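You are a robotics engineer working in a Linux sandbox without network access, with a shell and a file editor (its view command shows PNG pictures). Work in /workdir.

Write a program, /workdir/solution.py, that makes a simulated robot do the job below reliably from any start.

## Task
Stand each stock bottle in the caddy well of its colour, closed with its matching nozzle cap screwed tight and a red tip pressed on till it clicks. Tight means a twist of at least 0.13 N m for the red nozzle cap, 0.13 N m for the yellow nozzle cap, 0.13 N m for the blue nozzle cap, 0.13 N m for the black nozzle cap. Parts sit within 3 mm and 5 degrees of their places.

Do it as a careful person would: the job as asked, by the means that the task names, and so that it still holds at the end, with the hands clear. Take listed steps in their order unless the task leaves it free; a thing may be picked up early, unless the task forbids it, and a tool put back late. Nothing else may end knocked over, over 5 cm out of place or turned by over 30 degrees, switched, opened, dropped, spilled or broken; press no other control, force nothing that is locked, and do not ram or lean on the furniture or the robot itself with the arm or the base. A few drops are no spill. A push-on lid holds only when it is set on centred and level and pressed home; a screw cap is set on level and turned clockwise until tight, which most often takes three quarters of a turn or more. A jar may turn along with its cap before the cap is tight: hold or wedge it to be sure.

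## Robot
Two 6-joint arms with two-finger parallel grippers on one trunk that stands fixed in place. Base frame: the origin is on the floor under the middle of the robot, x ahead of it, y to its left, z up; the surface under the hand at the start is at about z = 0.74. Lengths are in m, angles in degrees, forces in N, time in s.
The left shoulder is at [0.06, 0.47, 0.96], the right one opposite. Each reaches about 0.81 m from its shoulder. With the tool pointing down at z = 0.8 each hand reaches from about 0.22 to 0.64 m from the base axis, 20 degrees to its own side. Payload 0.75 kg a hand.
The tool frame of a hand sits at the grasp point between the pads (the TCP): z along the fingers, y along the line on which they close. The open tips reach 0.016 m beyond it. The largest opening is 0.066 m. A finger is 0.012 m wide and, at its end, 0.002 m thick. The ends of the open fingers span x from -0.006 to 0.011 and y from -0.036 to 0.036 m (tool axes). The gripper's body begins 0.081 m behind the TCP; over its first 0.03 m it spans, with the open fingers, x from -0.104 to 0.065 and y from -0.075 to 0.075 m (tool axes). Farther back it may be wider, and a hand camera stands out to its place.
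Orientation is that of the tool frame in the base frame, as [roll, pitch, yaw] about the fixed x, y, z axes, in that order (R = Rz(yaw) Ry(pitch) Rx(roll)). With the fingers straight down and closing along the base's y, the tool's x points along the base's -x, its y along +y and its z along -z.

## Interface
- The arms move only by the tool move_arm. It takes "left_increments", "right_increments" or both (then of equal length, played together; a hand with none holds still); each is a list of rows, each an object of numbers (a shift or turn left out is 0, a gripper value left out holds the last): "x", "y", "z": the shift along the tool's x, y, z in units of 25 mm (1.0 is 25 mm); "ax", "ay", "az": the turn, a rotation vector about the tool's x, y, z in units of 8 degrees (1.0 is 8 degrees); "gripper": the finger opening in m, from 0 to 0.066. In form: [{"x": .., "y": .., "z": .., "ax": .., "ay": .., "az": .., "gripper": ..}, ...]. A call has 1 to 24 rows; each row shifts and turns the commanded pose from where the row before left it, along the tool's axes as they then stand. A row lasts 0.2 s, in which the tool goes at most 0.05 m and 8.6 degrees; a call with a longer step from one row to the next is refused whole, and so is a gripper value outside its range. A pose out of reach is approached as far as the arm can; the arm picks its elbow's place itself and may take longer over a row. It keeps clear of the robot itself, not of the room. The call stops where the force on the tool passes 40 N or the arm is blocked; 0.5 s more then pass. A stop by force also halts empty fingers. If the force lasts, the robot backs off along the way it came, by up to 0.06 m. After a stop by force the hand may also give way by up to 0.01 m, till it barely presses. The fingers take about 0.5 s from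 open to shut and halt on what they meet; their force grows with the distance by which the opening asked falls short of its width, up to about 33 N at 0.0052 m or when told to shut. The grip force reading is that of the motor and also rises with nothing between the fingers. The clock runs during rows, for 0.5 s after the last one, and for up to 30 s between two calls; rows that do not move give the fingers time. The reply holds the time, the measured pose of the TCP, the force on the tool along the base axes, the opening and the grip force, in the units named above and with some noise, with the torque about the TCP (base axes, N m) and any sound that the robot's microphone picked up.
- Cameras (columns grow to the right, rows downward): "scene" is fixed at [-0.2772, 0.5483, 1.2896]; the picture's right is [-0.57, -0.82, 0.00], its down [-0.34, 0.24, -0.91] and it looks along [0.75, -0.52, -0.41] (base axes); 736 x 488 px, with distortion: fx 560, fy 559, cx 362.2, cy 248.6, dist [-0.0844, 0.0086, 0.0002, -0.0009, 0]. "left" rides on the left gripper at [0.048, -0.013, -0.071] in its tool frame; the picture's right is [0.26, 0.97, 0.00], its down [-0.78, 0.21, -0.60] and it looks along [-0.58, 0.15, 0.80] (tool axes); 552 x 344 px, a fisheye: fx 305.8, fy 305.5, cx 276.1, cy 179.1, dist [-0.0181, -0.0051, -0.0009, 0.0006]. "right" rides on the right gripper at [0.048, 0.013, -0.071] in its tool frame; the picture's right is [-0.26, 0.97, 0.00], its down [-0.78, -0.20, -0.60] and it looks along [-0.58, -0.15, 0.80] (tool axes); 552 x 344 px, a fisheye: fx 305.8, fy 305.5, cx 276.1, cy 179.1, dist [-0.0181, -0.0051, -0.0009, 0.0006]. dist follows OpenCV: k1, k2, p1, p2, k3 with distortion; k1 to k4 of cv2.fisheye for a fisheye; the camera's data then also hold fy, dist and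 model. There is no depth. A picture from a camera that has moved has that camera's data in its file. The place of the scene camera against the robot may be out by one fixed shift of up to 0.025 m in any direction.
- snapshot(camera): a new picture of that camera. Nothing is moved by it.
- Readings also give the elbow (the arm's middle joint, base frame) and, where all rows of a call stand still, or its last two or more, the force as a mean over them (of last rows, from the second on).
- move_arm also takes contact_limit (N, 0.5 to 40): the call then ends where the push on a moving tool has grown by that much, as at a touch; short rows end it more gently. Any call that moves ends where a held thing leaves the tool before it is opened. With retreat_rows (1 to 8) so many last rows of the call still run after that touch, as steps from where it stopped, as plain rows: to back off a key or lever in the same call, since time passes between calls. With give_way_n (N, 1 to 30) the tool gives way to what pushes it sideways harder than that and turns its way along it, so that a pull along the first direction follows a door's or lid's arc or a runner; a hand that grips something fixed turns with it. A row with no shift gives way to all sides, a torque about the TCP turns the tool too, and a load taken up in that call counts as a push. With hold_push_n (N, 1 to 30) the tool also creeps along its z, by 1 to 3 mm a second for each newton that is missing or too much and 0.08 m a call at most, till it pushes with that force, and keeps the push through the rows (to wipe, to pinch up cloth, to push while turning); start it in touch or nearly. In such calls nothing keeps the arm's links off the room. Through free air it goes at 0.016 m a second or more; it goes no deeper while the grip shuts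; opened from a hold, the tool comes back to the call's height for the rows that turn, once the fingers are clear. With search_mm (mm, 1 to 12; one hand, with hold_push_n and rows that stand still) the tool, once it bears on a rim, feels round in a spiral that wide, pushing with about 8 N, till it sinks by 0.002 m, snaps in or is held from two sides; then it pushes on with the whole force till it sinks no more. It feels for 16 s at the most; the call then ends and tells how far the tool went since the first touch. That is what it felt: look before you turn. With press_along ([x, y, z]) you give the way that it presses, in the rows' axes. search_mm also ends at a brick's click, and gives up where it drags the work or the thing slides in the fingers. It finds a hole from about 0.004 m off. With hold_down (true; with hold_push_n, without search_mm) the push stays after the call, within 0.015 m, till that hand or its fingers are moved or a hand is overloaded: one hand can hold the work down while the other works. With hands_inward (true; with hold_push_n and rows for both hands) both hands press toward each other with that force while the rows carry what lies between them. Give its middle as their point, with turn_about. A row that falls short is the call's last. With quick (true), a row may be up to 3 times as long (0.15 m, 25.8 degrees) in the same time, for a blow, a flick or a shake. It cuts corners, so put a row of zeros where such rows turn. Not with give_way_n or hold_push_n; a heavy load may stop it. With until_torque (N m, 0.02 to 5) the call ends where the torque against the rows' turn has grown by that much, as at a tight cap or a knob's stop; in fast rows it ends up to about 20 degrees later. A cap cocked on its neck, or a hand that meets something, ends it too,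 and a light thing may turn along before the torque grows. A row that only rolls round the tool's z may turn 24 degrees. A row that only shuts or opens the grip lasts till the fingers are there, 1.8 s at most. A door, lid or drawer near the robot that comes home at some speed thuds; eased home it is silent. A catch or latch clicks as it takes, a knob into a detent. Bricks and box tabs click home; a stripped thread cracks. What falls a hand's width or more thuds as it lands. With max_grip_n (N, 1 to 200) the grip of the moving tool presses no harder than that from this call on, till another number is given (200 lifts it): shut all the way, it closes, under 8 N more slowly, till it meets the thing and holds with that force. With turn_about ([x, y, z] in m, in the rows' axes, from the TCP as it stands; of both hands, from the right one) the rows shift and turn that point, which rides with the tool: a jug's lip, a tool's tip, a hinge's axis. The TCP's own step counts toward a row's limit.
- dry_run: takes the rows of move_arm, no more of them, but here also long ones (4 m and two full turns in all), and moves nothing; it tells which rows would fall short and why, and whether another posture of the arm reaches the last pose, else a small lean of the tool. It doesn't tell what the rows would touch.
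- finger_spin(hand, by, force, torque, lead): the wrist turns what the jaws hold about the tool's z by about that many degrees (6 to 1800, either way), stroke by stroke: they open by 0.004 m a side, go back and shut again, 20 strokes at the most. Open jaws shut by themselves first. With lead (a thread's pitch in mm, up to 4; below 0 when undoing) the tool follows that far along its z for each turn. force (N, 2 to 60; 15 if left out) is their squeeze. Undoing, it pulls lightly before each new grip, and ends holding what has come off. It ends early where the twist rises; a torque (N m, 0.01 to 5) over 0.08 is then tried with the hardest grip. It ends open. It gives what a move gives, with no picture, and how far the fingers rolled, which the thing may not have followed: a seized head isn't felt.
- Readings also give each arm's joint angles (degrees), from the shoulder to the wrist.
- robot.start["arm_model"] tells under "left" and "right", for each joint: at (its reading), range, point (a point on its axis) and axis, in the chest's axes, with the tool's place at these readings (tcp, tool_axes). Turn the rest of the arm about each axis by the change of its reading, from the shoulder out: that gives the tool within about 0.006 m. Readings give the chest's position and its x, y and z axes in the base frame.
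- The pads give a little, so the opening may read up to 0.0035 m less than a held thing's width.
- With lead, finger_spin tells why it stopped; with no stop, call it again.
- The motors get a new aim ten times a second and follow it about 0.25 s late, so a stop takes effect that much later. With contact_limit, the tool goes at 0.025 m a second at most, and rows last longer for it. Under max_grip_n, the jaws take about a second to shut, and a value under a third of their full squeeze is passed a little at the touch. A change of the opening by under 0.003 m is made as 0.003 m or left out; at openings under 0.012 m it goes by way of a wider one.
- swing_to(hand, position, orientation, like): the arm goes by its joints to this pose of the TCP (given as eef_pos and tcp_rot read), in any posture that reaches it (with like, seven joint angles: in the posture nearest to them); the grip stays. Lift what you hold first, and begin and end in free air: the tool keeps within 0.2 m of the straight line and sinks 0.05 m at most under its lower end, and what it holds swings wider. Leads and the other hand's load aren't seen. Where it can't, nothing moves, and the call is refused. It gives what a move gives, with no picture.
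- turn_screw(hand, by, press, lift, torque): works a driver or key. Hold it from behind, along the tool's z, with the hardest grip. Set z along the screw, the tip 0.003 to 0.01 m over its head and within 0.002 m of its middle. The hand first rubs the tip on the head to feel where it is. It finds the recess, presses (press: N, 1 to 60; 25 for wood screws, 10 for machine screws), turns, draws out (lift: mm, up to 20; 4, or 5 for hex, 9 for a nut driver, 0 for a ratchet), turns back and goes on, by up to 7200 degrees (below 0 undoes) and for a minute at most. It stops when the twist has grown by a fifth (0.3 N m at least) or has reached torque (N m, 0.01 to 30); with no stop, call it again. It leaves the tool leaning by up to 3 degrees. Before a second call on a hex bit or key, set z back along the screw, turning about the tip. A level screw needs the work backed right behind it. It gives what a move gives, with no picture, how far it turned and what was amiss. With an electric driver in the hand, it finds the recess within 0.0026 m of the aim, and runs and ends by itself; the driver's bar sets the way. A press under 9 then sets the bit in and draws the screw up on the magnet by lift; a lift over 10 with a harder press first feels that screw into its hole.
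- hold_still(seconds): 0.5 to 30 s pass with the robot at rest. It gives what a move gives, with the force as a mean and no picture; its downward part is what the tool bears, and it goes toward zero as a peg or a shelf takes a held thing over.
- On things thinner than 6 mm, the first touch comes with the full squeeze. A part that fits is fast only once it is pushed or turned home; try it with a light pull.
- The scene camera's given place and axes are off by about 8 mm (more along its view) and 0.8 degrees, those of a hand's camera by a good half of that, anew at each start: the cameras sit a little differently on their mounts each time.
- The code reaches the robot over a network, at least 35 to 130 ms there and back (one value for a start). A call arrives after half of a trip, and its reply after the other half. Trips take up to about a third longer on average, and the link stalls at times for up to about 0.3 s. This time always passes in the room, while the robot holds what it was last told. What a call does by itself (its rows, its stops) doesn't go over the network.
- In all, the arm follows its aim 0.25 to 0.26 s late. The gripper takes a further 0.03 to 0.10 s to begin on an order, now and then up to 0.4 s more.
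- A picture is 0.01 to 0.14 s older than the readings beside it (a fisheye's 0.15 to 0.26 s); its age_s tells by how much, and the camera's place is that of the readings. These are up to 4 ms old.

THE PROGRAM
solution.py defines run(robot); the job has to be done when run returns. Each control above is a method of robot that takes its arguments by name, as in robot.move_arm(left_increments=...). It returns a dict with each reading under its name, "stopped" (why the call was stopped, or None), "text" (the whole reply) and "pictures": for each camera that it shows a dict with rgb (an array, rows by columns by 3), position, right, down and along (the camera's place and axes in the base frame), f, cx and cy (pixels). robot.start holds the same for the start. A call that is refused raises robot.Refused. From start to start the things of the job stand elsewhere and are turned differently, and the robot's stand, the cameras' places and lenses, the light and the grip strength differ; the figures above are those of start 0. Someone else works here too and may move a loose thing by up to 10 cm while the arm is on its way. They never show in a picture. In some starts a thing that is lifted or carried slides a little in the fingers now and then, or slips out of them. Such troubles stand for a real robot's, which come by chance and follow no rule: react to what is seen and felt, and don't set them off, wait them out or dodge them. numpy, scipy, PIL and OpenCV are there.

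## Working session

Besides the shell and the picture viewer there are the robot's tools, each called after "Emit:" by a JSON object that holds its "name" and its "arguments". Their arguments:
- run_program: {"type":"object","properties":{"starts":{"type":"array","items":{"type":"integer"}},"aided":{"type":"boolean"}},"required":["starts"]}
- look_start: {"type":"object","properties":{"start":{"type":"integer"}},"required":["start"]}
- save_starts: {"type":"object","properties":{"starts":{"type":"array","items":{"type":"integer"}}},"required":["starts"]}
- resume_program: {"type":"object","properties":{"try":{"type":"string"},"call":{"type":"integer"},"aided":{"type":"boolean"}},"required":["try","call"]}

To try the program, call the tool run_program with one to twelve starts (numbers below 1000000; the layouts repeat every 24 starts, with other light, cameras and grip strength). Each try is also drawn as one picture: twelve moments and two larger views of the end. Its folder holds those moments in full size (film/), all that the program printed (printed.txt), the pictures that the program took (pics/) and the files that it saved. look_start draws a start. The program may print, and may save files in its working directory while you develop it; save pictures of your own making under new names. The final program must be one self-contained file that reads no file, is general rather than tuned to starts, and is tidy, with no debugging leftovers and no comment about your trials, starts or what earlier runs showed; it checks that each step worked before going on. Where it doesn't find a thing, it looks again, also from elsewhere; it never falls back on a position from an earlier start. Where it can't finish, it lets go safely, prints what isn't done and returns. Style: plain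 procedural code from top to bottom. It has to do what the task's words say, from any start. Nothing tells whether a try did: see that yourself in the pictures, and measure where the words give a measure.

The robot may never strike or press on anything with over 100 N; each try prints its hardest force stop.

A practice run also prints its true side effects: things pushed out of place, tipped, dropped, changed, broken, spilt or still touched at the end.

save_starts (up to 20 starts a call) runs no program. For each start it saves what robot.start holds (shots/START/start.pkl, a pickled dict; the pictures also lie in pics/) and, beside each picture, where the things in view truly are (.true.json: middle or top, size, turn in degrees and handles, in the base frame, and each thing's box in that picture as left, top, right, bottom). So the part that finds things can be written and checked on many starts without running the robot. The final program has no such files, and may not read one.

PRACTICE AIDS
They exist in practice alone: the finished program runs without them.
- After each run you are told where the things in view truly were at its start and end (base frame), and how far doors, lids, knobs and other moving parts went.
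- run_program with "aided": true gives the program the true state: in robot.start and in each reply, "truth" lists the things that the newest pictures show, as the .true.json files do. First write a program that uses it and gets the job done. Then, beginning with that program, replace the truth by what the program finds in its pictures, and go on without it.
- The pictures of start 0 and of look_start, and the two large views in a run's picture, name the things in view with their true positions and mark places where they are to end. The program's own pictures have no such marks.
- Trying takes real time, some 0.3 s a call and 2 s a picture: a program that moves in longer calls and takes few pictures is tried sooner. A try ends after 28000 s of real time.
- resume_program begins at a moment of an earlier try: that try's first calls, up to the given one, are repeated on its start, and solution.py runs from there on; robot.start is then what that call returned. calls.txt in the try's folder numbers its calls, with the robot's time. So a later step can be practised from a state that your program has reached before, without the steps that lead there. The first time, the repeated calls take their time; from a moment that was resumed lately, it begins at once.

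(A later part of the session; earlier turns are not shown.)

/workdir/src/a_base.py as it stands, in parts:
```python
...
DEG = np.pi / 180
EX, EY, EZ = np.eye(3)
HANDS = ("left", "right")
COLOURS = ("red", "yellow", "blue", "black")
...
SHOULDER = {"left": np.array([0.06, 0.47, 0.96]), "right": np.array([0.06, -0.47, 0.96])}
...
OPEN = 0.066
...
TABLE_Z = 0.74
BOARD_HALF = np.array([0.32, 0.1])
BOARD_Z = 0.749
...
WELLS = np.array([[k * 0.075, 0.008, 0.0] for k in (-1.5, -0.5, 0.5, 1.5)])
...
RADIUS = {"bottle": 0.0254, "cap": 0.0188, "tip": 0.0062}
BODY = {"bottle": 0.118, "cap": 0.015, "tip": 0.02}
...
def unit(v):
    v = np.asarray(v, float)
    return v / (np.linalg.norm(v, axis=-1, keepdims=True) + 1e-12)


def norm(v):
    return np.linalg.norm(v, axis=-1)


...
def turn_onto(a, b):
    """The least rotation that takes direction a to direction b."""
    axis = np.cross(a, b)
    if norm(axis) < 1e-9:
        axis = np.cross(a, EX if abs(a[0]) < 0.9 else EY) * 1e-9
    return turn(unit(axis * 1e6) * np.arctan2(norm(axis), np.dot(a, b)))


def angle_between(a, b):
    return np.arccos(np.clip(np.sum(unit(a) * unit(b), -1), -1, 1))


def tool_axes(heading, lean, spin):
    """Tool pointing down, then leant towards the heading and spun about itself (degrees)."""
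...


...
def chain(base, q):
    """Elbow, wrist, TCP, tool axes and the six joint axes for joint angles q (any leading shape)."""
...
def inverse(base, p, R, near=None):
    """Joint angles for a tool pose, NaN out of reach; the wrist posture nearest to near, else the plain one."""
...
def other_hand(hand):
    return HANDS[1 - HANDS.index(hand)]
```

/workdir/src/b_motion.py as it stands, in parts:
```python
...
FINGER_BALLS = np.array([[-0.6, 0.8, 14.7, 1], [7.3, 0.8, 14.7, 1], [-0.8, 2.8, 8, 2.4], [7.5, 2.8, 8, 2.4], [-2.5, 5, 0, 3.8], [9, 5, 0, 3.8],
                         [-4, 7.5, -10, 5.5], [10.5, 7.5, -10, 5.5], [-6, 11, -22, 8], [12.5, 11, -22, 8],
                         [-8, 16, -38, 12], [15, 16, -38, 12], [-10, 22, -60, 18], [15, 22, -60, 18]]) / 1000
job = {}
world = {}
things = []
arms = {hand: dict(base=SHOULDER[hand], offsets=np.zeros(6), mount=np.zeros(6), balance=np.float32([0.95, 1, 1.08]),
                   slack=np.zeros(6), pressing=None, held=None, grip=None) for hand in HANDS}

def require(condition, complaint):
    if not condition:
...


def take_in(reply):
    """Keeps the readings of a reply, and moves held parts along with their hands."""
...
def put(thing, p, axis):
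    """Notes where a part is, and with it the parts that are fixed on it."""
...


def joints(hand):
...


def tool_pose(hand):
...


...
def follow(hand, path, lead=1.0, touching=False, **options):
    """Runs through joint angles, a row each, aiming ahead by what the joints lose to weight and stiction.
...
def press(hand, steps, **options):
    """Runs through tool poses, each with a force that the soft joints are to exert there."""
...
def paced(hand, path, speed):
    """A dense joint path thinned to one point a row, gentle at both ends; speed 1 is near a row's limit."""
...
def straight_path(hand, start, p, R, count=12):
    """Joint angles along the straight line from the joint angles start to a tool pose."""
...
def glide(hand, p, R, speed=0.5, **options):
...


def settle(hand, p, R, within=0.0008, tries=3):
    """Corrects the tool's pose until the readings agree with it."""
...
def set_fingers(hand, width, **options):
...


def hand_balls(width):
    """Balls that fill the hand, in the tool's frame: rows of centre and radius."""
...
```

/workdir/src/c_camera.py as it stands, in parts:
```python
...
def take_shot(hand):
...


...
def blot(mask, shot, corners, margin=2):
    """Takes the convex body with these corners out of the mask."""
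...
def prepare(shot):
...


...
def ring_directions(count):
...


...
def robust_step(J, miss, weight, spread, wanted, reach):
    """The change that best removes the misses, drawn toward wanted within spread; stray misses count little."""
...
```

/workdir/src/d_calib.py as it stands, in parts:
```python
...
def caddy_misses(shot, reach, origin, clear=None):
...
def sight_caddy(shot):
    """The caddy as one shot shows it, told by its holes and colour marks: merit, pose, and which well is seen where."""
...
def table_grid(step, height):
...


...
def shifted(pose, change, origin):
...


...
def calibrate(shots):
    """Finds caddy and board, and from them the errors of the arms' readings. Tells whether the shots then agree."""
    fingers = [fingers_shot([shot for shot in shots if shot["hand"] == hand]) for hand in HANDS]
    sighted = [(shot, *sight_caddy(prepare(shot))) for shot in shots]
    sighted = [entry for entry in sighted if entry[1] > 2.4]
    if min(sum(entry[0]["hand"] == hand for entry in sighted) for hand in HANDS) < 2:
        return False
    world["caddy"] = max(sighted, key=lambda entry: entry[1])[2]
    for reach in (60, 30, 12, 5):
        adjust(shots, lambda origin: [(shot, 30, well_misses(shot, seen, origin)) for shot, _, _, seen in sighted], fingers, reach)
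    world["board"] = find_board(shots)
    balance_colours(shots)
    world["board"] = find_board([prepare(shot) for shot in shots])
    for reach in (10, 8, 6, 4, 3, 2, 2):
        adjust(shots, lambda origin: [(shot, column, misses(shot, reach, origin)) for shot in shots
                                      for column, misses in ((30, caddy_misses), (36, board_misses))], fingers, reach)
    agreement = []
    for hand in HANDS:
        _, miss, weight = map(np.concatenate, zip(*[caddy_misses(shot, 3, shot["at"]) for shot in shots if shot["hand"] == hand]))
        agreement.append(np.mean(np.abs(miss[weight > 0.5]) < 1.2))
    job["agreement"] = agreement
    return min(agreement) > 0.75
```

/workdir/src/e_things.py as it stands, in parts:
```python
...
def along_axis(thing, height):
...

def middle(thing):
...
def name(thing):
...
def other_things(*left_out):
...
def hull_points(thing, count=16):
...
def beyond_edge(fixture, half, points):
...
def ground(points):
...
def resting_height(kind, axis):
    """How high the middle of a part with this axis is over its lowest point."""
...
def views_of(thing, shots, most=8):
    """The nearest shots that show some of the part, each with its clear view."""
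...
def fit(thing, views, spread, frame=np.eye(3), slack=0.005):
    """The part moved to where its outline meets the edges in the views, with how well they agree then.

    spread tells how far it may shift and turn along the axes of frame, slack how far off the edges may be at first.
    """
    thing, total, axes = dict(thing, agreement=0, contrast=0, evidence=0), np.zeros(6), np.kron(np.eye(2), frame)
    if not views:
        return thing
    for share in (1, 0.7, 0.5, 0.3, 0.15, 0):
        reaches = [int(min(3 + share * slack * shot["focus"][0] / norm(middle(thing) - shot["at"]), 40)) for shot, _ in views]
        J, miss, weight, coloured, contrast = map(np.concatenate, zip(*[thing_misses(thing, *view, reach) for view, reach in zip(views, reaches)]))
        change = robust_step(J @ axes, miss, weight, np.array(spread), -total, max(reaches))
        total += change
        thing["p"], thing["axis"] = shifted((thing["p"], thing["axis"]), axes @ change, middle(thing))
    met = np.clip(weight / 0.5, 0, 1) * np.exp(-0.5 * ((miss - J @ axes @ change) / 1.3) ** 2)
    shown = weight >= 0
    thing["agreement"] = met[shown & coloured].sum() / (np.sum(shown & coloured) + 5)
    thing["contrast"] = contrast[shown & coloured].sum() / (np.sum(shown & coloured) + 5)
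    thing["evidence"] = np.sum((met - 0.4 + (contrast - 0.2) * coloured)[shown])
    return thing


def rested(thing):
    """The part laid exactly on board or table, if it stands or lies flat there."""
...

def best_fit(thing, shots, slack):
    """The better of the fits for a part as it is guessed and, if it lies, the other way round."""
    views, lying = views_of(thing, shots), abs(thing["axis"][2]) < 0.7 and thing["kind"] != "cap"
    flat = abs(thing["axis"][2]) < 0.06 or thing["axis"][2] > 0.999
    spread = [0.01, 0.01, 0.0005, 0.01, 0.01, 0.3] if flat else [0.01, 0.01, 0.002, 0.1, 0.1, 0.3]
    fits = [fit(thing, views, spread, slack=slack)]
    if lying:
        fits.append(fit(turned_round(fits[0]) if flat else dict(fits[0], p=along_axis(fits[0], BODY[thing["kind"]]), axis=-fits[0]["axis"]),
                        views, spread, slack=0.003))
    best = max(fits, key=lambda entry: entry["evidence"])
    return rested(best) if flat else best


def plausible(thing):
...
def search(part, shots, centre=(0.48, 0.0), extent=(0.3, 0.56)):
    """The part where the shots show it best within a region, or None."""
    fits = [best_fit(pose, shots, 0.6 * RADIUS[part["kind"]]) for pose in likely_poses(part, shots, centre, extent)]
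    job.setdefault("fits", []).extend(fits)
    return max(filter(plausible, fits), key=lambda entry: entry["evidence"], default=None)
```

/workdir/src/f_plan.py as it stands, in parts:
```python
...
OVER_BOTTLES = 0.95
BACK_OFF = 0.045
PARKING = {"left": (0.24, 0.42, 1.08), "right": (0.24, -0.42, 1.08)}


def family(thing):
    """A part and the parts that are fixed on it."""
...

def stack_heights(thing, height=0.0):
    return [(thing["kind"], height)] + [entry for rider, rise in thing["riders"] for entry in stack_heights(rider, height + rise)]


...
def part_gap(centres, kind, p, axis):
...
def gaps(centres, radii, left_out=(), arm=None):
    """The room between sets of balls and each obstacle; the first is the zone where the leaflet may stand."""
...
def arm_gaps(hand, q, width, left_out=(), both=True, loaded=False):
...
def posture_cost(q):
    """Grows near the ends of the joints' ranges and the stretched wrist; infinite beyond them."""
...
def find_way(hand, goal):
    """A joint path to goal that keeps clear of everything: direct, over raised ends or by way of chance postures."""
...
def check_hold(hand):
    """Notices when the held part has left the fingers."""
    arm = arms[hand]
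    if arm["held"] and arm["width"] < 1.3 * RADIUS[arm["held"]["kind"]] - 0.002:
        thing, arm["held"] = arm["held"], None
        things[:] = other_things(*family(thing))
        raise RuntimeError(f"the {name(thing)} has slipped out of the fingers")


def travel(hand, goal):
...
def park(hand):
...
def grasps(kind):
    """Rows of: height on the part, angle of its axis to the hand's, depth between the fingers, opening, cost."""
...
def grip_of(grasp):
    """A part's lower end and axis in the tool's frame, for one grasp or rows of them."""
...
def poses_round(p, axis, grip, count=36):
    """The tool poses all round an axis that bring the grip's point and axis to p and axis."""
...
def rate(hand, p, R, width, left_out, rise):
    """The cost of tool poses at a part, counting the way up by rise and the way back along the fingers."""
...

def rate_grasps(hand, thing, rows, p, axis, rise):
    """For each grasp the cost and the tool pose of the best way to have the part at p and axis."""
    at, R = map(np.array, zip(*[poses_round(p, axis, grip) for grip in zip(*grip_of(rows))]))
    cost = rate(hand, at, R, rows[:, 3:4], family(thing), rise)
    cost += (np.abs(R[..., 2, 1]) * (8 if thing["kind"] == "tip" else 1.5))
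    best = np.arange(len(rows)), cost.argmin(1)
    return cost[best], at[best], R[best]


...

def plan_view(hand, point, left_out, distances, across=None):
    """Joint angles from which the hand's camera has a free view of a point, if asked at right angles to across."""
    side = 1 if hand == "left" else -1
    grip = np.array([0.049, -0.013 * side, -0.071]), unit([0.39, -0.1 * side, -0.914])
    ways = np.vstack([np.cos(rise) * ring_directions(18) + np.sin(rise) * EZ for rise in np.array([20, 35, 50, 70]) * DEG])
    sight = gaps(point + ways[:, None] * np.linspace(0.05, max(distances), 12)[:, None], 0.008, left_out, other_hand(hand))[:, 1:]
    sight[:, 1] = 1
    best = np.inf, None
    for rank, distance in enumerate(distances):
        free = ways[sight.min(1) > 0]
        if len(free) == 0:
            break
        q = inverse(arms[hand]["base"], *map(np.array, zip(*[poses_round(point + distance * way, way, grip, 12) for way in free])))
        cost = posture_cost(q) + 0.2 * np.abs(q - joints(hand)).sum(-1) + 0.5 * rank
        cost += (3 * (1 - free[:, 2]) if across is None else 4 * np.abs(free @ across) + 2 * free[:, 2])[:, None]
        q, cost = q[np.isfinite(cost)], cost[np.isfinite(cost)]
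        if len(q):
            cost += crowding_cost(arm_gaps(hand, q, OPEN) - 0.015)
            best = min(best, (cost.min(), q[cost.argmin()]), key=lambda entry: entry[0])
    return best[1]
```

View /workdir/v/a.png

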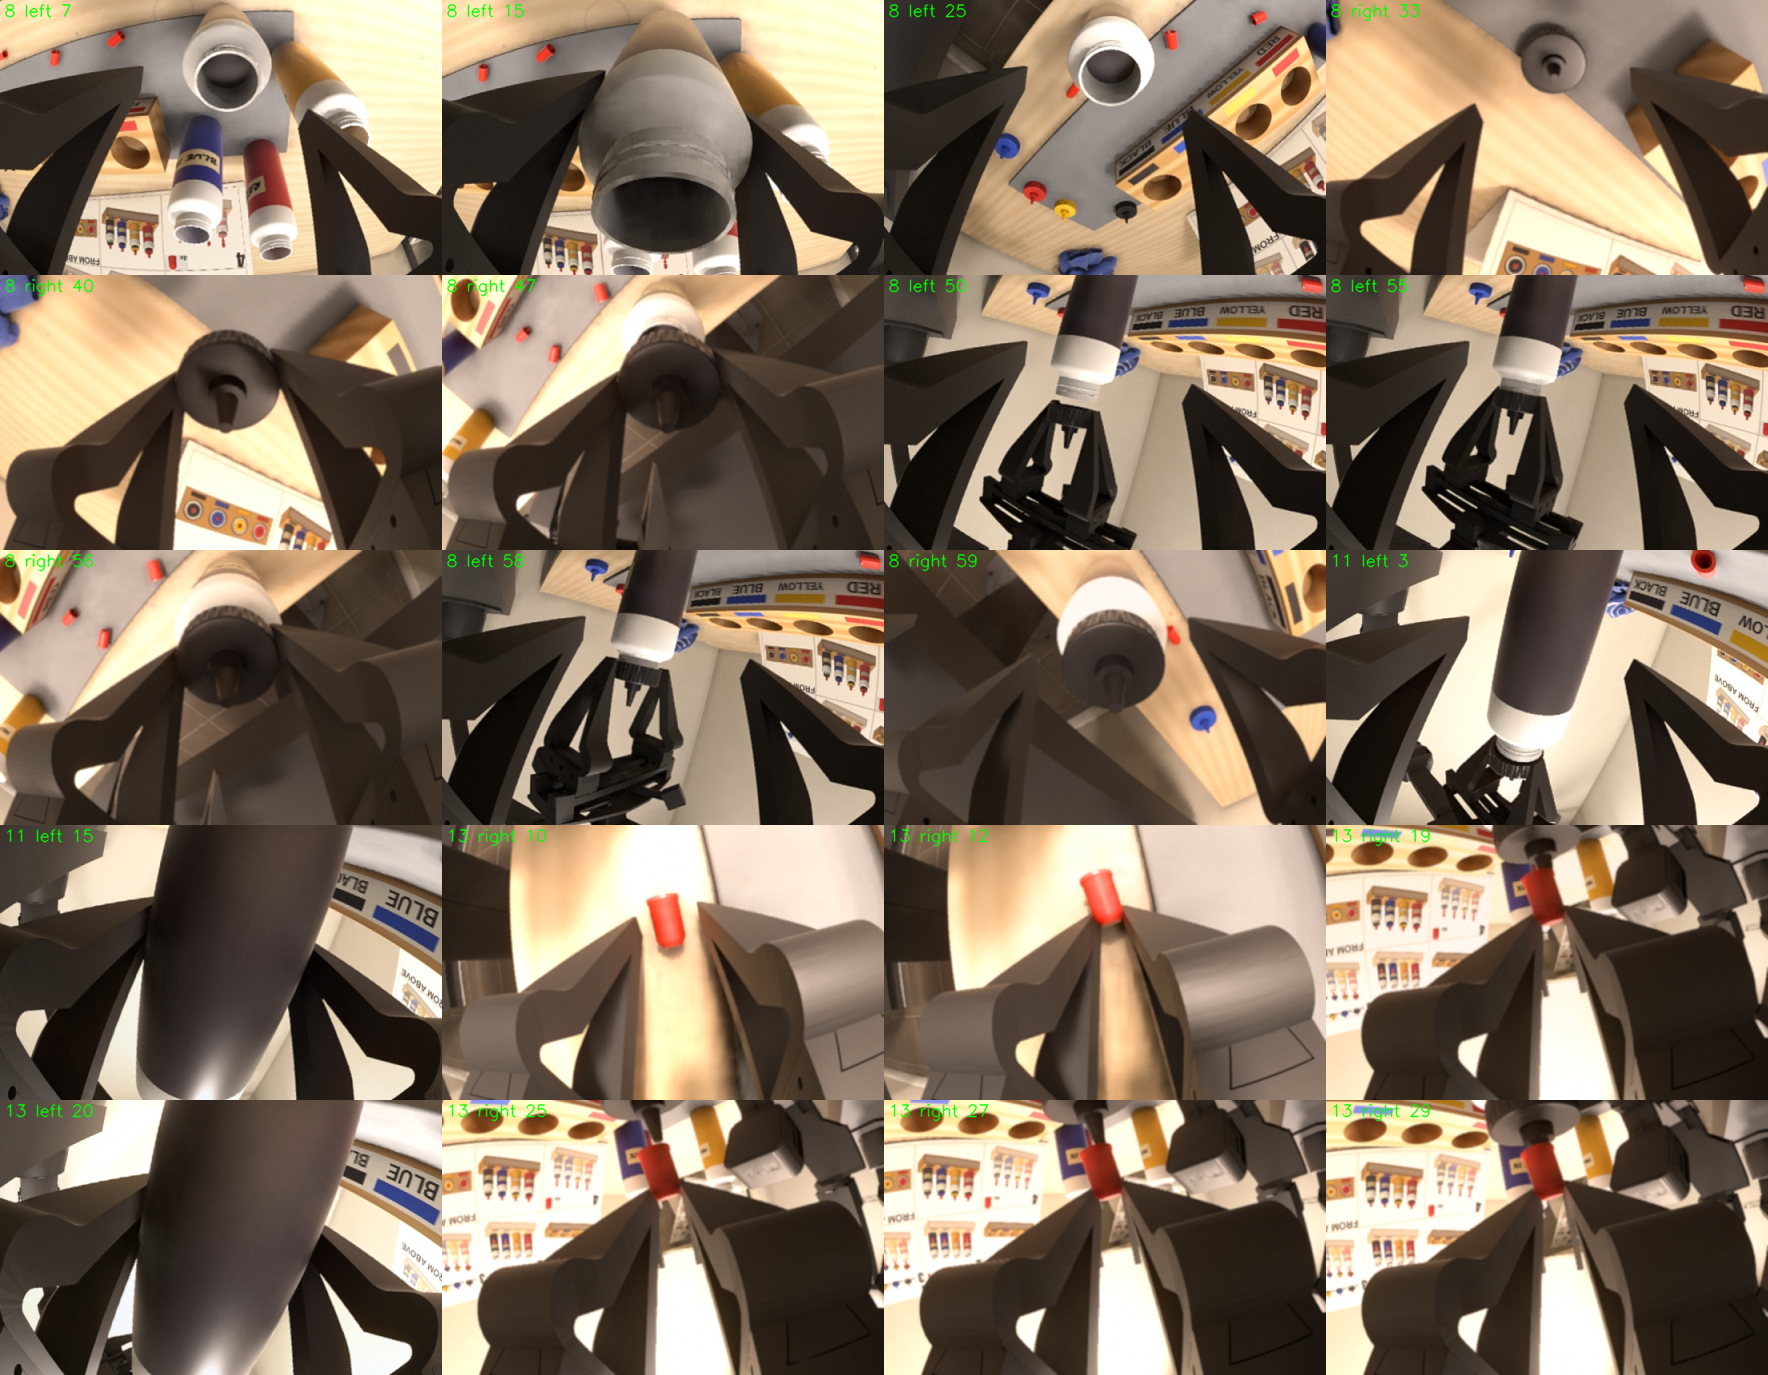

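```bash
cd /workdir && python3 - <<'E'
import re
s=open('src/e_things.py').read()
s=s.replace('''    thing, total, axes = dict(thing, agreement=0, contrast=0, evidence=0), np.zeros(6), np.kron(np.eye(2), frame)''',
'''    thing, total, axes = dict(thing, agreement=0, contrast=0, evidence=0, match=0), np.zeros(6), np.kron(np.eye(2), frame)''')
s=s.replace('''    met = np.clip(weight / 0.5, 0, 1) * np.exp(-0.5 * ((miss - J @ axes @ change) / 1.3) ** 2)
    shown = weight >= 0
''','''    left, shown = miss - J @ axes @ change, weight >= 0
    met = np.clip(weight / 0.5, 0, 1) * np.exp(-0.5 * (left / 1.3) ** 2)
    thing["match"] = np.sum((weight > 0.12) & (np.abs(left) < 2)) / (shown.sum() + 5)
''')
s=s.replace('''def best_fit(thing, shots, slack):
    """The better of the fits for a part as it is guessed and, if it lies, the other way round."""
    views, lying = views_of(thing, shots), abs(thing["axis"][2]) < 0.7 and thing["kind"] != "cap"
    flat = abs(thing["axis"][2]) < 0.06 or thing["axis"][2] > 0.999
    spread = [0.01, 0.01, 0.0005, 0.01, 0.01, 0.3] if flat else [0.01, 0.01, 0.002, 0.1, 0.1, 0.3]
    fits = [fit(thing, views, spread, slack=slack)]
    if lying:
''','''def is_flat(thing):
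    return abs(thing["axis"][2]) < 0.06 or thing["axis"][2] > 0.999


def best_fit(thing, shots, slack):
    """The best of the fits for a part as guessed, on the other side of the board's edge and, if it lies, the other way round."""
    views, lying, flat = views_of(thing, shots), abs(thing["axis"][2]) < 0.7 and thing["kind"] != "cap", is_flat(thing)
    spread = [0.01, 0.01, 0.0005, 0.01, 0.01, 0.3] if flat else [0.01, 0.01, 0.002, 0.1, 0.1, 0.3]
    fits = [fit(thing, views, spread, slack=slack)]
    if flat and abs(beyond_edge("board", BOARD_HALF, middle(fits[0]))) < RADIUS[thing["kind"]]:
        level = middle(thing)[2] - resting_height(thing["kind"], thing["axis"])
        fits.append(fit(dict(fits[0], p=fits[0]["p"] + (BOARD_Z + TABLE_Z - 2 * level) * EZ), views, spread, slack=slack))
        fits = [max(fits, key=lambda entry: entry["evidence"])]
    if lying:
''')
s=s.replace('''    job.setdefault("fits", []).extend(fits)
''','')
s=s.replace('''        fits.append(fit(dict(fits[0], p=fits[0]["p"] + (BOARD_Z + TABLE_Z - 2 * level) * EZ), views, spread, slack=slack))
''','''        step = (BOARD_Z - TABLE_Z) * np.sign(BOARD_Z + TABLE_Z - 2 * level)
        fits.append(fit(dict(fits[0], p=fits[0]["p"] + step * EZ), views, spread, slack=slack))
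''')
open('src/e_things.py','w').write(s)

s=open('src/d_calib.py').read()
s=s.replace('''    job["agreement"] = agreement
''','')
open('src/d_calib.py','w').write(s)

s=open('src/b_motion.py').read()
s=s.replace("held=None, grip=None)","held=None, grip=None, lifted=False)")
open('src/b_motion.py','w').write(s)

s=open('src/f_plan.py').read()
a=s.index('def rate_grasps'); b=s.index('def plan_view')
s=s[:a]+'''def rate_grips(hand, thing, grips, widths, p, axis, rise, left_out):
    """For each grip the cost and the tool pose of the best way to have the part at p and axis."""
    at, R = map(np.array, zip(*[poses_round(p, axis, grip) for grip in grips]))
    cost = rate(hand, at, R, np.reshape(widths, (-1, 1)), left_out, rise)
    cost += np.abs(R[..., 2, 1]) * (8 if thing["kind"] == "tip" else 1.5)
    best = np.arange(len(cost)), cost.argmin(1)
    return cost[best], at[best], R[best]


def rolling_aside(thing):
    """The lying bottles that lie so close to a lying bottle that a finger has to part them."""
    lying = [other for other in things if other["kind"] == thing["kind"] == "bottle" and max(other["axis"][2], thing["axis"][2]) < 0.2]
    return [other for other in lying if part_gap(middle(thing), "bottle", other["p"], other["axis"]) < RADIUS["bottle"] + 0.012]


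def plan_grasp(thing, hands, goal=None, rows=None):
    """The cheapest hand and grasp to take a part and bring it to a goal (place, axis, way in); its cost is infinite if there is none."""
    rows = (grasps(thing["kind"]) if rows is None else rows).copy()
    body, (p, axis) = hand_balls(OPEN)[:-2 * len(FINGER_BALLS)], grip_of(rows)
    room = np.min([part_gap(body[:, None, :3], kind, p + rise * axis, axis) - body[:, 3:] for kind, rise in stack_heights(thing)], (0, 1))
    if thing["kind"] == "bottle":
        upright = thing["axis"][2] > 0.9 and (goal is None or goal[1][2] > 0.9)
        rows[:, 4] += 8 * (0.13 - rows[:, 0]) if upright else 40 * np.abs(rows[:, 0] - 0.075)
    rows, plans = rows[room > 0.006], [dict(cost=np.inf)]
    for hand in hands:
        cost, at, R = rate_grips(hand, thing, zip(*grip_of(rows)), rows[:, 3], thing["p"], thing["axis"], LIFT * EZ, family(thing) + rolling_aside(thing))
        cost, usable = cost + rows[:, 4], np.isfinite(cost)
        if goal is not None and usable.any():
            cost[usable] += rate_grips(hand, thing, zip(*grip_of(rows[usable])), rows[usable, 3], *goal, family(thing))[0]
        best = cost.argmin()
        plans.append(dict(cost=cost[best], hand=hand, grasp=rows[best], p=at[best], R=R[best]))
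    return min(plans, key=lambda plan: plan["cost"])


'''+s[b:]
s=s.replace("BACK_OFF = 0.045\n","BACK_OFF = 0.045\nLIFT = 0.045\n")
s=s.replace('''        things[:] = other_things(*family(thing))
''','''        forget(thing)
''')
s=s.replace('''def stack_heights(''','''def forget(thing):
    things[:] = other_things(*family(thing))


def stack_heights(''')
open('src/f_plan.py','w').write(s)
E
cat > src/g_look.py <<'E'


# ---------------------------------------------------------------- looking round

# Places and tool angles from which the left hand looks over the table; the right hand takes their mirror images.
SURVEY = ((0.22, 0.16, 1.01, -10, 20, 10), (0.49, 0.43, 1.04, -20, 50, -170), (0.51, 0.04, 1.01, -20, 40, -120),
          (0.56, 0.34, 1.1, -80, 50, 130), (0.28, 0.0, 1.03, -80, 0, -100), (0.39, 0.43, 1.02, -100, 50, -130),
          (0.46, 0.38, 1.03, -40, -10, 70), (0.32, 0.0, 1.01, 0, 60, -120))
WELL_DEPTH = 0.04
parts = [dict(kind=kind, colour="red" if kind == "tip" else colour, number=4 * i + k, riders=[], fast=False, troubles=0)
         for i, kind in enumerate(PROFILE) for k, colour in enumerate(COLOURS)]


def known(part):
    return len(other_things(part)) < len(things)


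def loose_parts(*kinds):
    """The parts of these kinds that are not fixed on another part."""
    riding = [rider["number"] for part in parts for rider, _ in part["riders"]]
    return [part for part in parts if part["kind"] in kinds and part["number"] not in riding]


def well_floor(bottle):
    p, R = world["caddy"]
    return p + R @ (WELLS[COLOURS.index(bottle["colour"])] - WELL_DEPTH * EZ), R[:, 2]


def look(hand):
    return prepare(take_shot(hand))


def survey(shift=0.0):
    shots = []
    for hand, side in zip(HANDS, (1, -1)):
        park(other_hand(hand))
        set_fingers(hand, OPEN)
        for x, y, z, heading, lean, spin in SURVEY:
            q = inverse(arms[hand]["base"], np.array([x - shift, side * (y - shift), z]), tool_axes(side * heading, lean, side * spin))
            if arm_gaps(hand, q, OPEN).min() > 0.01:
                travel(hand, q)
                shots.append(take_shot(hand))
    park("right")
    return shots


def fit_caddy(shots, spread, reaches):
    """The caddy's pose moved to where its edges are in the shots, and the share of the edges that agree then."""
    before, total, clears = world["caddy"], np.zeros(6), [shot["clear"].copy() for shot in shots]
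    for shot, clear in zip(shots, clears):
        for thing in things:
            if thing["kind"] == "bottle":
                blot(clear, shot, hull_points(thing), 3)
    for reach in reaches:
        origin = world["caddy"][0]
        J, miss, weight = map(np.concatenate, zip(*[caddy_misses(shot, reach, origin, clear) for shot, clear in zip(shots, clears)]))
        change = robust_step(J, miss, weight, np.array(spread), -total, reach)
        total += change
        world["caddy"] = shifted(world["caddy"], change, origin)
    pose, world["caddy"] = world["caddy"], before
    return pose, np.sum((weight > 0.3) & (np.abs(miss - J @ change) < 1.5)) / (np.sum(weight >= 0) + 5)


def find_caddy(shots):
    """Fits the caddy where it was or, failing that, where one of the shots shows it; the bottles in it go along."""
    spread, reaches, fits = [0.01, 0.01, 0.002, 0.05, 0.05, 0.1], (14, 10, 6, 4, 3, 2), []
    for start in itertools.chain([world["caddy"]], (sight_caddy(shot)[1] for shot in shots)):
        if start is not None and not any(share > 0.6 for _, share in fits):
            world["caddy"] = start
            fits.append(fit_caddy(shots, spread, reaches))
    world["caddy"] = max(fits, key=lambda entry: entry[1])[0]
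    for bottle in loose_parts("bottle"):
        if bottle["fast"]:
            put(bottle, *well_floor(bottle))


def note_found(part, found):
    put(part, found["p"], found["axis"])
    if not known(part):
        things.extend(family(part))


def take_stock(shots):
    """Checks the known parts against the shots, and searches the shots for the others."""
    for part in loose_parts(*PROFILE):
        if known(part) and not part["fast"]:
            seen = best_fit(part, shots, 0.005)
            if plausible(seen):
                note_found(part, seen)
            else:
                forget(part)
    for part in 2 * loose_parts(*PROFILE):
        found = None if known(part) else search(part, shots)
        if found:
            note_found(part, best_fit(found, shots, 0.002))


def seek(part):
    """Looks for a missing part from close by, spot after spot, beginning where it was last."""
    spots = np.array([[x, y, BOARD_Z] for x in (0.33, 0.48, 0.63) for y in np.arange(-3, 4) * 0.15])
    last = part.get("p", np.array([0.45, {"bottle": 0.3, "cap": -0.3, "tip": 0}[part["kind"]], BOARD_Z]))
    shots = []
    for spot in spots[np.argsort(norm(spots - last))]:
        hand = "left" if spot[1] > 0 else "right"
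        park(other_hand(hand))
        for across in (None, unit(spot - SHOULDER[hand])):
            q = plan_view(hand, spot, (), (0.28, 0.34), across)
            if q is not None:
                travel(hand, q)
                shots.append(look(hand))
        found = search(part, shots, spot, (0.14, 0.14)) if shots else None
        if found:
            return note_found(part, best_fit(found, shots, 0.002))
    raise RuntimeError(f"the {name(part)} is nowhere to be seen")


def confirm(thing, shots):
    """Fits a part that rests where it is believed to be."""
    spread = [0.005, 0.005, 0.0002, 0.005, 0.005, 0.3] if is_flat(thing) else [0.004, 0.004, 0.001, 0.04, 0.04, 0.2]
    seen = fit(thing, views_of(thing, shots), spread, slack=0.006)
    require(seen["match"] > 0.45, f"the {name(thing)} is not where it was")
    return rested(seen)


def check_grip(hand, shots):
    """Measures how the held part sits in the fingers."""
    thing, (p, R) = arms[hand]["held"], tool_pose(hand)
    play = 0.001 + 0.1 * RADIUS[thing["kind"]]
    seen = fit(thing, views_of(thing, shots), [play, 0.0004, play, 0.015, 0.1, 0.015], R, slack=0.006)
    require(seen["match"] > 0.4, f"the {name(thing)} does not sit in the fingers as it should")
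    arms[hand]["grip"] = (seen["p"] - p) @ R, seen["axis"] @ R
    put(thing, seen["p"], seen["axis"])


def side_shot(hand, point, left_out):
    """A shot of a point by the other hand, across the view of this hand's camera; None if there is no such view."""
    helper, (p, R) = other_hand(hand), tool_pose(hand)
    q = plan_view(helper, point, left_out, (0.17, 0.22, 0.28, 0.35), unit((point - p - R @ [0.048, 0, -0.071]) * [1, 1, 0]))
    if q is None or find_way(helper, q) is None:
        return None
    set_fingers(helper, OPEN)
    travel(helper, q)
    shot = look(helper)
    park(helper)
    return shot
E
cat > src/h_handle.py <<'E'


# ---------------------------------------------------------------- picking up and setting down

EASY = 9.0


def grasp(thing, hands, goal=None, rows=None):
    """Shuts the fingers of the best hand on a part, after a look from close by. Gives the hand."""
    for _ in range(3):
        plan = plan_grasp(thing, hands, goal, rows)
        require(np.isfinite(plan["cost"]), f"there is no way to take the {name(thing)}")
        hand, p, R = plan["hand"], plan["p"], plan["R"]
        park(other_hand(hand))
        set_fingers(hand, plan["grasp"][3])
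        travel(hand, inverse(arms[hand]["base"], p - BACK_OFF * R[:, 2], R))
        seen, before = confirm(thing, [look(hand)]), dict(thing)
        put(thing, seen["p"], seen["axis"])
        if norm(middle(seen) - middle(before)) < 0.005 and angle_between(seen["axis"], before["axis"]) < 10 * DEG:
            break
    change = turn_onto(before["axis"], thing["axis"])
    p, R = thing["p"] + change @ (p - before["p"]), change @ R
    short = p - (0.016 + RADIUS[thing["kind"]] - plan["grasp"][2]) * R[:, 2]
    glide(hand, short, R)
    settle(hand, short, R, 0.0012, 2)
    require(not glide(hand, p, R, 0.2)["stopped"], f"the fingers meet something at the {name(thing)}")
    settle(hand, p, R, 0.001, 2)
    shut_on(hand, thing, plan["grasp"][3])
    return hand


def shut_on(hand, thing, opening):
    arm = arms[hand]
    set_fingers(hand, 0)
    if abs(arm["width"] + 0.001 - 2 * RADIUS[thing["kind"]]) > 0.005:
        let_go(hand, opening)
        raise RuntimeError(f"the fingers have missed the {name(thing)}")
    p, R = tool_pose(hand)
    grip = (thing["p"] - p) @ R * [1, 0, 1] + 0.0003 * EY, unit(thing["axis"] @ R * [1, 0, 1])
    arm.update(held=thing, grip=grip, opening=opening, lifted=False)


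def let_go(hand, opening=None):
    """Opens the fingers and draws them back."""
    arms[hand].update(held=None, lifted=False)
    set_fingers(hand, opening or arms[hand]["opening"])
    p, R = tool_pose(hand)
    back = straight_path(hand, joints(hand), p - BACK_OFF * R[:, 2], R)
    back = back[np.isfinite(back).all(1)]
    if len(back):
        follow(hand, paced(hand, back, 0.3))


def pick_up(thing, hands, goal):
    hand = grasp(thing, hands, goal)
    p, R = tool_pose(hand)
    arms[hand]["lifted"] = True
    glide(hand, p + LIFT * EZ, R, 0.3)
    check_hold(hand)
    return hand


def plan_carry(hand, p, axis, rise):
    arm = arms[hand]
    cost, at, R = rate_grips(hand, arm["held"], [arm["grip"]], arm["opening"], p, axis, rise, family(arm["held"]))
    return cost[0], inverse(arm["base"], at[0] + rise, R[0])


def carry_over(hand, p, axis, rise):
    """Brings the held part to the beginning of its way in."""
    cost, q = plan_carry(hand, p, axis, rise)
    require(np.isfinite(cost), f"there is no way to put the {name(arms[hand]['held'])} in its place")
    travel(hand, q)


def pose_for(hand, p, axis):
    """The tool pose next to the present one that has the held part at p and axis."""
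    grip, R = arms[hand]["grip"], tool_pose(hand)[1]
    R = turn_onto(R @ grip[1], axis) @ R
    return p - R @ grip[0], R


def come_near(hand, p, R, way):
    """Comes to rest exactly at the distance way before a pose, moving along it last."""
    glide(hand, p + way + 0.005 * unit(way), R, 0.4)
    glide(hand, p + way, R, 0.2)
    settle(hand, p + way, R)
    check_hold(hand)


def bear_down(hand, p, R, axis, depths, forces):
    """Goes down along an axis through these heights over the pose, then presses there with these forces. Gives the height reached."""
    press(hand, [(p + depth * axis, R, 0 * axis) for depth in depths] + [(p, R, -force * axis) for force in forces])
    return (tool_pose(hand)[0] - p) @ axis


def set_down(hand, p, axis):
    thing = arms[hand]["held"]
    carry_over(hand, p, axis, 0.03 * EZ)
    check_grip(hand, [look(hand)])
    at, R = pose_for(hand, p, axis)
    come_near(hand, at, R, 0.005 * EZ)
    bear_down(hand, at, R, EZ, (0.003, 0.001), (0.5, 1.5, 1.5) if thing["kind"] == "bottle" else (0, 0))
    check_hold(hand)
    let_go(hand)
    put(thing, p, axis)


def free_spots(thing, radius):
    """Level places with that much room round them and none of the parts but this one, the roomiest in the middle first."""
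    spots = table_grid(0.015, 0).reshape(-1, 3)
    spots[:, 2] = ground(spots)
    spots = spots[(np.abs(beyond_edge("board", BOARD_HALF, spots)) > radius + 0.004) & (spots[:, 0] > world["board"][0][0] - 0.18 + radius)]
    room = gaps(spots[:, None] + 0.02 * EZ, radius, family(thing))
    room = np.delete(room, [2, room.shape[1] - len(other_things(*family(thing))) - 2], 1).min(1)
    cost = 3 * norm(spots - [0.34, -0.06, TABLE_Z]) - 8 * np.minimum(room, 0.06)
    return spots[room > 0.012][np.argsort(cost[room > 0.012])]


def resting_poses(thing):
    """Places and axes in which a part could be left, the handiest first."""
    level, kind = ring_directions(8), thing["kind"]
    poses, spots = [], free_spots(thing, {"bottle": 0.026, "cap": 0.02, "tip": 0.013}[kind])
    while len(spots) and len(poses) < 32:
        axes = level - 0.05 * EZ if kind == "tip" else [EZ]
        poses += [(spots[0] + resting_height(kind, axis) * EZ - axis * BODY[kind] / 2, axis) for axis in unit(axes)]
        spots = spots[norm(spots - spots[0]) > 0.05]
    return poses


def lay_aside(hand):
    """Puts a part that is in the air down at a free place."""
    thing = arms[hand]["held"]
    poses = resting_poses(thing)
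    costs = [plan_carry(hand, p, axis, 0.03 * EZ)[0] + 0.05 * rank for rank, (p, axis) in enumerate(poses)]
    require(np.isfinite(costs).any(), f"there is no place to put the {name(thing)} down")
    set_down(hand, *poses[np.argmin(costs)])


def lay_handier(thing, hands, goal, limit):
    """Moves a part to where it can be taken for its goal at a cost under the limit. Tells whether there is such a place."""
    best = limit, None
    for p, axis in resting_poses(thing):
        cost = plan_grasp(dict(thing, p=p, axis=axis), hands, goal)["cost"]
        if cost < best[0]:
            best = min(best, (max(cost, plan_grasp(thing, HANDS, (p, axis, 0.03 * EZ))["cost"]), (p, axis)), key=lambda entry: entry[0])
        if best[0] < EASY:
            break
    if best[1]:
        set_down(pick_up(thing, HANDS, (*best[1], 0.03 * EZ)), *best[1])
    return best[1] is not None


def make_ready(thing, hands, goal):
    """Lays a part anew if it is hard to take for its goal as it lies."""
    cost = plan_grasp(thing, hands, goal)["cost"]
    if cost > 1.5 * EASY:
        lay_handier(thing, hands, goal, cost - 3)
E
cat > src/i_job.py <<'E'


# ---------------------------------------------------------------- the job

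CAP_SET, CAP_TIGHT, TIP_HOME = 0.1565, 0.152, 0.02
PITCH = 0.0037
HOLDS = np.array([(height, angle, 0.004, 0.065, 0) for height, angle in ((0.07, -80), (0.08, -80), (0.075, -70), (0.09, -85), (0.07, 80), (0.08, 80))])


def screwing_pose(cap_base, spin):
    """The right hand's pose on a cap, with its last joint at spin degrees."""
    heading = np.arctan2(*(cap_base - arms["right"]["base"])[1::-1]) / DEG
    return cap_base + 0.018 * EZ, tool_axes(heading, 0, spin)


def working_cost(bottle):
    """How hard it is to hold a bottle with the left hand where it stands while the right one turns its cap."""
    if bottle["axis"][2] < 0.999 or abs(bottle["p"][2] - ground(bottle["p"])) > 0.003:
        return np.inf
    q = inverse(arms["right"]["base"], *screwing_pose(along_axis(bottle, CAP_SET + 0.04), 0))
    cost = 2 * posture_cost(q) if np.isfinite(q).all() else np.inf
    return cost + plan_grasp(bottle, ["left"], rows=HOLDS)["cost"] if np.isfinite(cost) else np.inf


def plan_station(bottle):
    """The cost and the place of the best spot to bring a bottle to for its cap."""
    spots = free_spots(bottle, RADIUS["bottle"])[:120]
    costs = np.array([working_cost(dict(bottle, p=spot, axis=EZ)) for spot in spots]) + 0.01 * np.arange(len(spots))
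    best = np.inf, None
    for _ in range(4):
        if np.isfinite(costs).any() and best[0] > 2 * EASY:
            spot = spots[costs.argmin()]
            best = min(best, (costs.min() + plan_grasp(bottle, HANDS, (spot, EZ, 0.03 * EZ))["cost"], spot), key=lambda entry: entry[0])
            costs[norm(spots - spot) < 0.05] = np.inf
    return best


def bring_to_station(bottle):
    if working_cost(bottle) > EASY:
        spot = plan_station(bottle)[1]
        require(spot is not None, f"there is no way to bring the {name(bottle)} between the hands")
        set_down(pick_up(bottle, HANDS, (spot, EZ, 0.03 * EZ)), spot, EZ)


def see_neck(bottle):
    """Fits the held bottle from the right hand's camera, so that both agree on where its neck is."""
    shots = []
    for across in (EX, EY):
        q = plan_view("right", along_axis(bottle, 0.13), [bottle], (0.17, 0.22), across)
        if q is not None:
            travel("right", q)
            shots.append(look("right"))
    seen = fit(bottle, views_of(bottle, shots), [0.003, 0.003, 0.0005, 0.01, 0.01, 0.01])
    require(seen["match"] > 0.45, f"the {name(bottle)} does not stand in the left hand as it should")
    p, R = tool_pose("left")
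    arms["left"]["grip"] = (seen["p"] - p) @ R, seen["axis"] @ R
    put(bottle, seen["p"], seen["axis"])


def set_cap_on(bottle, cap):
    pick_up(cap, ["right"], (along_axis(bottle, CAP_SET), EZ, 0.03 * EZ))
    carry_over("right", along_axis(bottle, CAP_SET), EZ, 0.03 * EZ)
    check_grip("right", [look("right")])
    p, R = pose_for("right", along_axis(bottle, CAP_SET), EZ)
    come_near("right", p, R, 0.009 * EZ)
    height = bear_down("right", p, R, EZ, (0.007, 0.005, 0.003, 0.001), (1, 3, 5, 5))
    check_hold("right")
    require(height < 0.003, f"the {name(cap)} does not go over the neck")
    bear_down("right", p, R, EZ, (), (2, 0))
    let_go("right")
    put(cap, along_axis(bottle, CAP_SET), bottle["axis"])


def twist():
    return np.mean([take_in(job["robot"].hold_still(seconds=0.5))["right_torque"][2] for _ in range(3)])


def spin_cap(base, first, last, force, **options):
    """Turns the right hand on the cap from one spin to another, following the thread. Gives the cap's new place."""
    spins = np.linspace(first, last, int(np.ceil(abs(last - first) / 8)) + 1)[1:]
    places = base - np.outer(spins - first, EZ) * PITCH / 360
    press("right", [(*screwing_pose(place, spin), -force * EZ) for place, spin in zip(places, spins)], **options)
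    return base - (joints("right")[5] / DEG - first) * PITCH / 360 * EZ


def screw_tight(bottle, cap):
    """Turns the cap stroke by stroke until the twist stays well over what is asked."""
    base, turned = cap["p"], 0
    p, R = screwing_pose(base, -160)
    set_fingers("right", 0.054)
    travel("right", inverse(arms["right"]["base"], p + 0.04 * EZ, R))
    seen = fit(cap, views_of(cap, [look("right")]), [0.002, 0.002, 0.0005, 0.01, 0.01, 0.01])
    require(seen["match"] > 0.4, f"the {name(cap)} does not sit on the neck")
    base = np.r_[seen["p"][:2], base[2]]
    for _ in range(4):
        p, R = screwing_pose(base, -160)
        glide("right", p + 0.012 * EZ, R, 0.4) if turned == 0 else follow("right", paced("right", np.linspace(joints("right"), inverse(arms["right"]["base"], p, R), 30), 1))
        glide("right", p, R, 0.2)
        settle("right", p, R)
        set_fingers("right", 0)
        require(abs(arms["right"]["width"] - 2 * RADIUS["cap"]) < 0.004, f"the fingers have missed the {name(cap)}")
        force = 6 if turned == 0 else 4
        bear_down("right", p, R, EZ, (), (force / 2, force))
        while joints("right")[5] < 145 * DEG:
            first = joints("right")[5] / DEG
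            base = spin_cap(base, first, min(first + 110, 155), force, until_torque=0.2)
            if job["reply"]["stopped"] or job["reply"]["right_torque"][2] > 0.17:
                for _ in range(3):
                    if twist() > 0.24:
                        break
                    spin = joints("right")[5] / DEG
                    base = spin_cap(base, spin, min(spin + 6, 165), 2)
            require(joints("right")[5] / DEG > first + 3 or twist() > 0.24, "the right hand does not turn")
            turned += joints("right")[5] / DEG - first
            if job["reply"]["right_torque"][2] > 0.15 and twist() > 0.22:
                bear_down("right", *tool_pose("right"), EZ, (), (0, 0))
                let_go("right", 0.054)
                put(cap, base, bottle["axis"])
                return turned
        bear_down("right", *screwing_pose(base, joints("right")[5] / DEG), EZ, (), (0, 0))
        set_fingers("right", 0.054)
    raise RuntimeError(f"the {name(cap)} turns without getting tight")


def sits_on(cap, bottle):
    offset = cap["p"] - bottle["p"]
    return norm(offset[:2]) < 0.005 and 0.148 < offset[2] < 0.16 and angle_between(cap["axis"], bottle["axis"]) < 7 * DEG


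def close_bottle(bottle):
    cap = parts[bottle["number"] + len(COLOURS)]
    if not known(cap):
        seek(cap)
    if not sits_on(cap, bottle):
        bring_to_station(bottle)
        make_ready(cap, ["right"], (along_axis(bottle, CAP_SET), EZ, 0.03 * EZ))
    grasp(bottle, ["left"], rows=HOLDS)
    if not sits_on(cap, bottle):
        see_neck(bottle)
        set_cap_on(bottle, cap)
    turned = screw_tight(bottle, cap)
    require(turned > 150 or cap["troubles"], f"the {name(cap)} has stuck after only {turned:.0f} degrees")
    bottle["riders"], cap["fast"] = [(cap, CAP_TIGHT)], True
    let_go("left")
    put(bottle, np.r_[bottle["p"][:2], ground(bottle["p"])], EZ)


def distance_to_wells(part):
    return min(norm((well_floor(bottle)[0] - middle(part))[:2]) for bottle in loose_parts("bottle"))


def choose_tip(goal):
    """Of the tips that are easy to take, the one that the filled wells would hem in most; else the least hard one."""
    tips = loose_parts("tip")
    if not any(map(known, tips)):
        seek(tips[0])
    tips = [tip for tip in tips if known(tip)]
    costs = [min(plan_grasp(tip, HANDS, goal)["cost"], 2 * EASY + plan_grasp(tip, HANDS)["cost"]) for tip in tips]
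    return tips[np.argmin([max(cost, EASY) + 40 * min(distance_to_wells(tip), 0.15) + 5 * tip["troubles"] for tip, cost in zip(tips, costs)])]


def press_tip_on(bottle):
    cap = bottle["riders"][0][0]
    if bottle["axis"][2] < 0.999 or working_cost(bottle) == np.inf:
        bring_to_station(bottle)
    goal = along_axis(cap, TIP_HOME), EZ, 0.024 * EZ
    tip = choose_tip(goal)
    make_ready(tip, HANDS, goal)
    hand = pick_up(tip, HANDS, goal)
    carry_over(hand, *goal)
    own, side = look(hand), side_shot(hand, along_axis(cap, 0.035), family(bottle) + [tip])
    shots = [shot for shot in (own, side) if shot]
    seen = confirm(cap, shots)
    put(bottle, bottle["p"] + (seen["p"] - cap["p"]) * [1, 1, 0], EZ)
    if side:
        side["at"] = side["at"] + cap["p"] - fit(cap, views_of(cap, [side]), [0.001] * 3 + [0.001] * 3, slack=0.002)["p"]
    check_grip(hand, shots)
    p, R = pose_for(hand, along_axis(cap, TIP_HOME), EZ)
    come_near(hand, p, R, 0.017 * EZ)
    job["heard"] = ""
    height = bear_down(hand, p, R, EZ, (0.014, 0.011, 0.008, 0.005, 0.003, 0.003), ())
    if height > 0.009:
        glide(hand, p + 0.025 * EZ, R, 0.3)
        raise RuntimeError("the tip does not go over the nozzle")
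    for force in (6, 11, 16, 22, 28):
        if not clicked():
            bear_down(hand, p, R, EZ, (), (force - 3, force, force))
    bear_down(hand, p, R, EZ, (), (4, 0, 0))
    let_go(hand)
    put(tip, along_axis(cap, TIP_HOME), EZ)
    require(clicked(), "the tip has not clicked")
    cap["riders"], tip["fast"] = [(tip, TIP_HOME)], True


def clicked():
    return "snap" in job["heard"] or "click" in job["heard"]


def clear_round_well(bottle):
    """Moves away the small parts that could not be taken any more once the bottle stands in its well."""
    p, axis = bottle["p"], bottle["axis"]
    for part in loose_parts("cap", "tip"):
        if known(part) and norm((middle(part) - well_floor(bottle)[0])[:2]) < 0.15:
            put(bottle, *well_floor(bottle))
            cost = plan_grasp(part, HANDS)["cost"]
            put(bottle, p, axis)
            if cost > EASY:
                lay_handier(part, HANDS, None, cost - 2)


def stand_in_well(bottle):
    clear_round_well(bottle)
    floor, axis = well_floor(bottle)
    goal = floor, axis, (WELL_DEPTH + 0.02) * axis
    make_ready(bottle, HANDS, goal)
    hand = pick_up(bottle, HANDS, goal)
    carry_over(hand, *goal)
    own, side = look(hand), side_shot(hand, floor + (WELL_DEPTH + 0.02) * axis, family(bottle))
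    shots = [shot for shot in (own, side) if shot]
    pose, share = fit_caddy(shots, [0.004, 0.004, 0.001, 0.005, 0.005, 0.02], (10, 7, 5, 3, 2))
    require(share > 0.4, "the caddy is not where it was")
    world["caddy"] = pose
    if side:
        side["at"] = side["at"] + pose[0] - fit_caddy([side], [0.001] * 3 + [1e-5] * 3, (4, 3, 2))[0][0]
    check_grip(hand, shots)
    floor, axis = well_floor(bottle)
    p, R = pose_for(hand, floor, axis)
    for shift in np.vstack([np.zeros(3), 0.002 * ring_directions(6), 0.004 * ring_directions(10)]):
        come_near(hand, p + shift, R, (WELL_DEPTH + 0.004) * axis)
        if bear_down(hand, p + shift, R, axis, WELL_DEPTH - np.array([-2, 0, 2, 4, 6, 9, 12, 12]) / 1000, ()) < WELL_DEPTH - 0.006:
            break
    else:
        glide(hand, p + goal[2], R, 0.3)
        raise RuntimeError(f"the {name(bottle)} does not go into its well")
    arms[hand]["lifted"] = False
    bear_down(hand, p + shift, R, axis, np.linspace(WELL_DEPTH - 0.016, 0, 7), (2, 4, 4))
    bear_down(hand, p + shift, R, axis, (), (0, 0))
    let_go(hand)
    put(bottle, floor, axis)
    seen = fit(bottle, views_of(bottle, [look(hand)]), [0.001, 0.001, 0.004, 0.02, 0.02, 0.02])
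    put(bottle, seen["p"], seen["axis"])
    require(seen["match"] > 0.4 and in_well(bottle), f"the {name(bottle)} does not stand on the floor of its well")
    bottle["fast"] = True


def in_well(bottle):
    floor, axis = well_floor(bottle)
    return norm(bottle["p"] - floor) < 0.004 and angle_between(bottle["axis"], axis) < 5 * DEG


def next_bottle(bottles):
    """A bottle that is begun, else the one that is the easiest to fetch; those that gave trouble come later."""
    def cost(bottle):
        if not known(bottle):
            return 1000
        return 0 if bottle["riders"] or working_cost(bottle) < EASY else min(plan_station(bottle)[0], 500)

    return min(bottles, key=lambda bottle: cost(bottle) + 400 * (bottle["troubles"] // 3))


def finish(bottle):
    if not known(bottle):
        seek(bottle)
    if not bottle["riders"]:
        close_bottle(bottle)
    if len(family(bottle)) < 3:
        press_tip_on(bottle)
    if in_well(bottle):
        bottle["fast"] = True
    else:
        stand_in_well(bottle)


def free_hands():
    """Puts down what is in the air, lets go of everything and withdraws."""
    for hand in HANDS[::-1]:
        if arms[hand]["held"] and arms[hand]["lifted"]:
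            lay_aside(hand)
        elif arms[hand]["held"] or arms[hand]["width"] < 0.04:
            let_go(hand, min(arms[hand]["width"] + 0.012, OPEN))
        park(hand)


def run(robot):
    job["robot"] = robot
    take_in(robot.start)
    shots = survey()
    require(calibrate(shots), "caddy and board are not found")
    take_stock(shots)
    for _ in range(16):
        bottles = [bottle for bottle in loose_parts("bottle") if not bottle["fast"]]
        if not bottles:
            break
        bottle = next_bottle(bottles)
        try:
            finish(bottle)
        except RuntimeError as trouble:
            print(f"Trouble: {trouble}.")
            bottle["troubles"] += 1
            free_hands()
            shots = [prepare(shot) for shot in survey()]
            find_caddy(shots)
            take_stock(shots)
    free_hands()
E
sed -i 's/\[a-g\]_/[a-i]_/' off.py; export OMP_NUM_THREADS=1; sed -i "/for f in job\['fits'\]/,+2d" t8.py; (python3 t16.py 92 93 > /tmp/o1 2>&1 &  python3 t16.py 73 85 > /tmp/o2 2>&1; wait); cat /tmp/o1 /tmp/o2
```

```text
92 22s 
93 22s 
73 22s 
85 22s redc [ 0  0 -1] t5/0 a0.89 c0.86 e287 | yelc [0 0 0] t5/0 a0.89 c0.93 e305 | redt [0 0 1] t105/93 a0.89 c0.79 e323
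```

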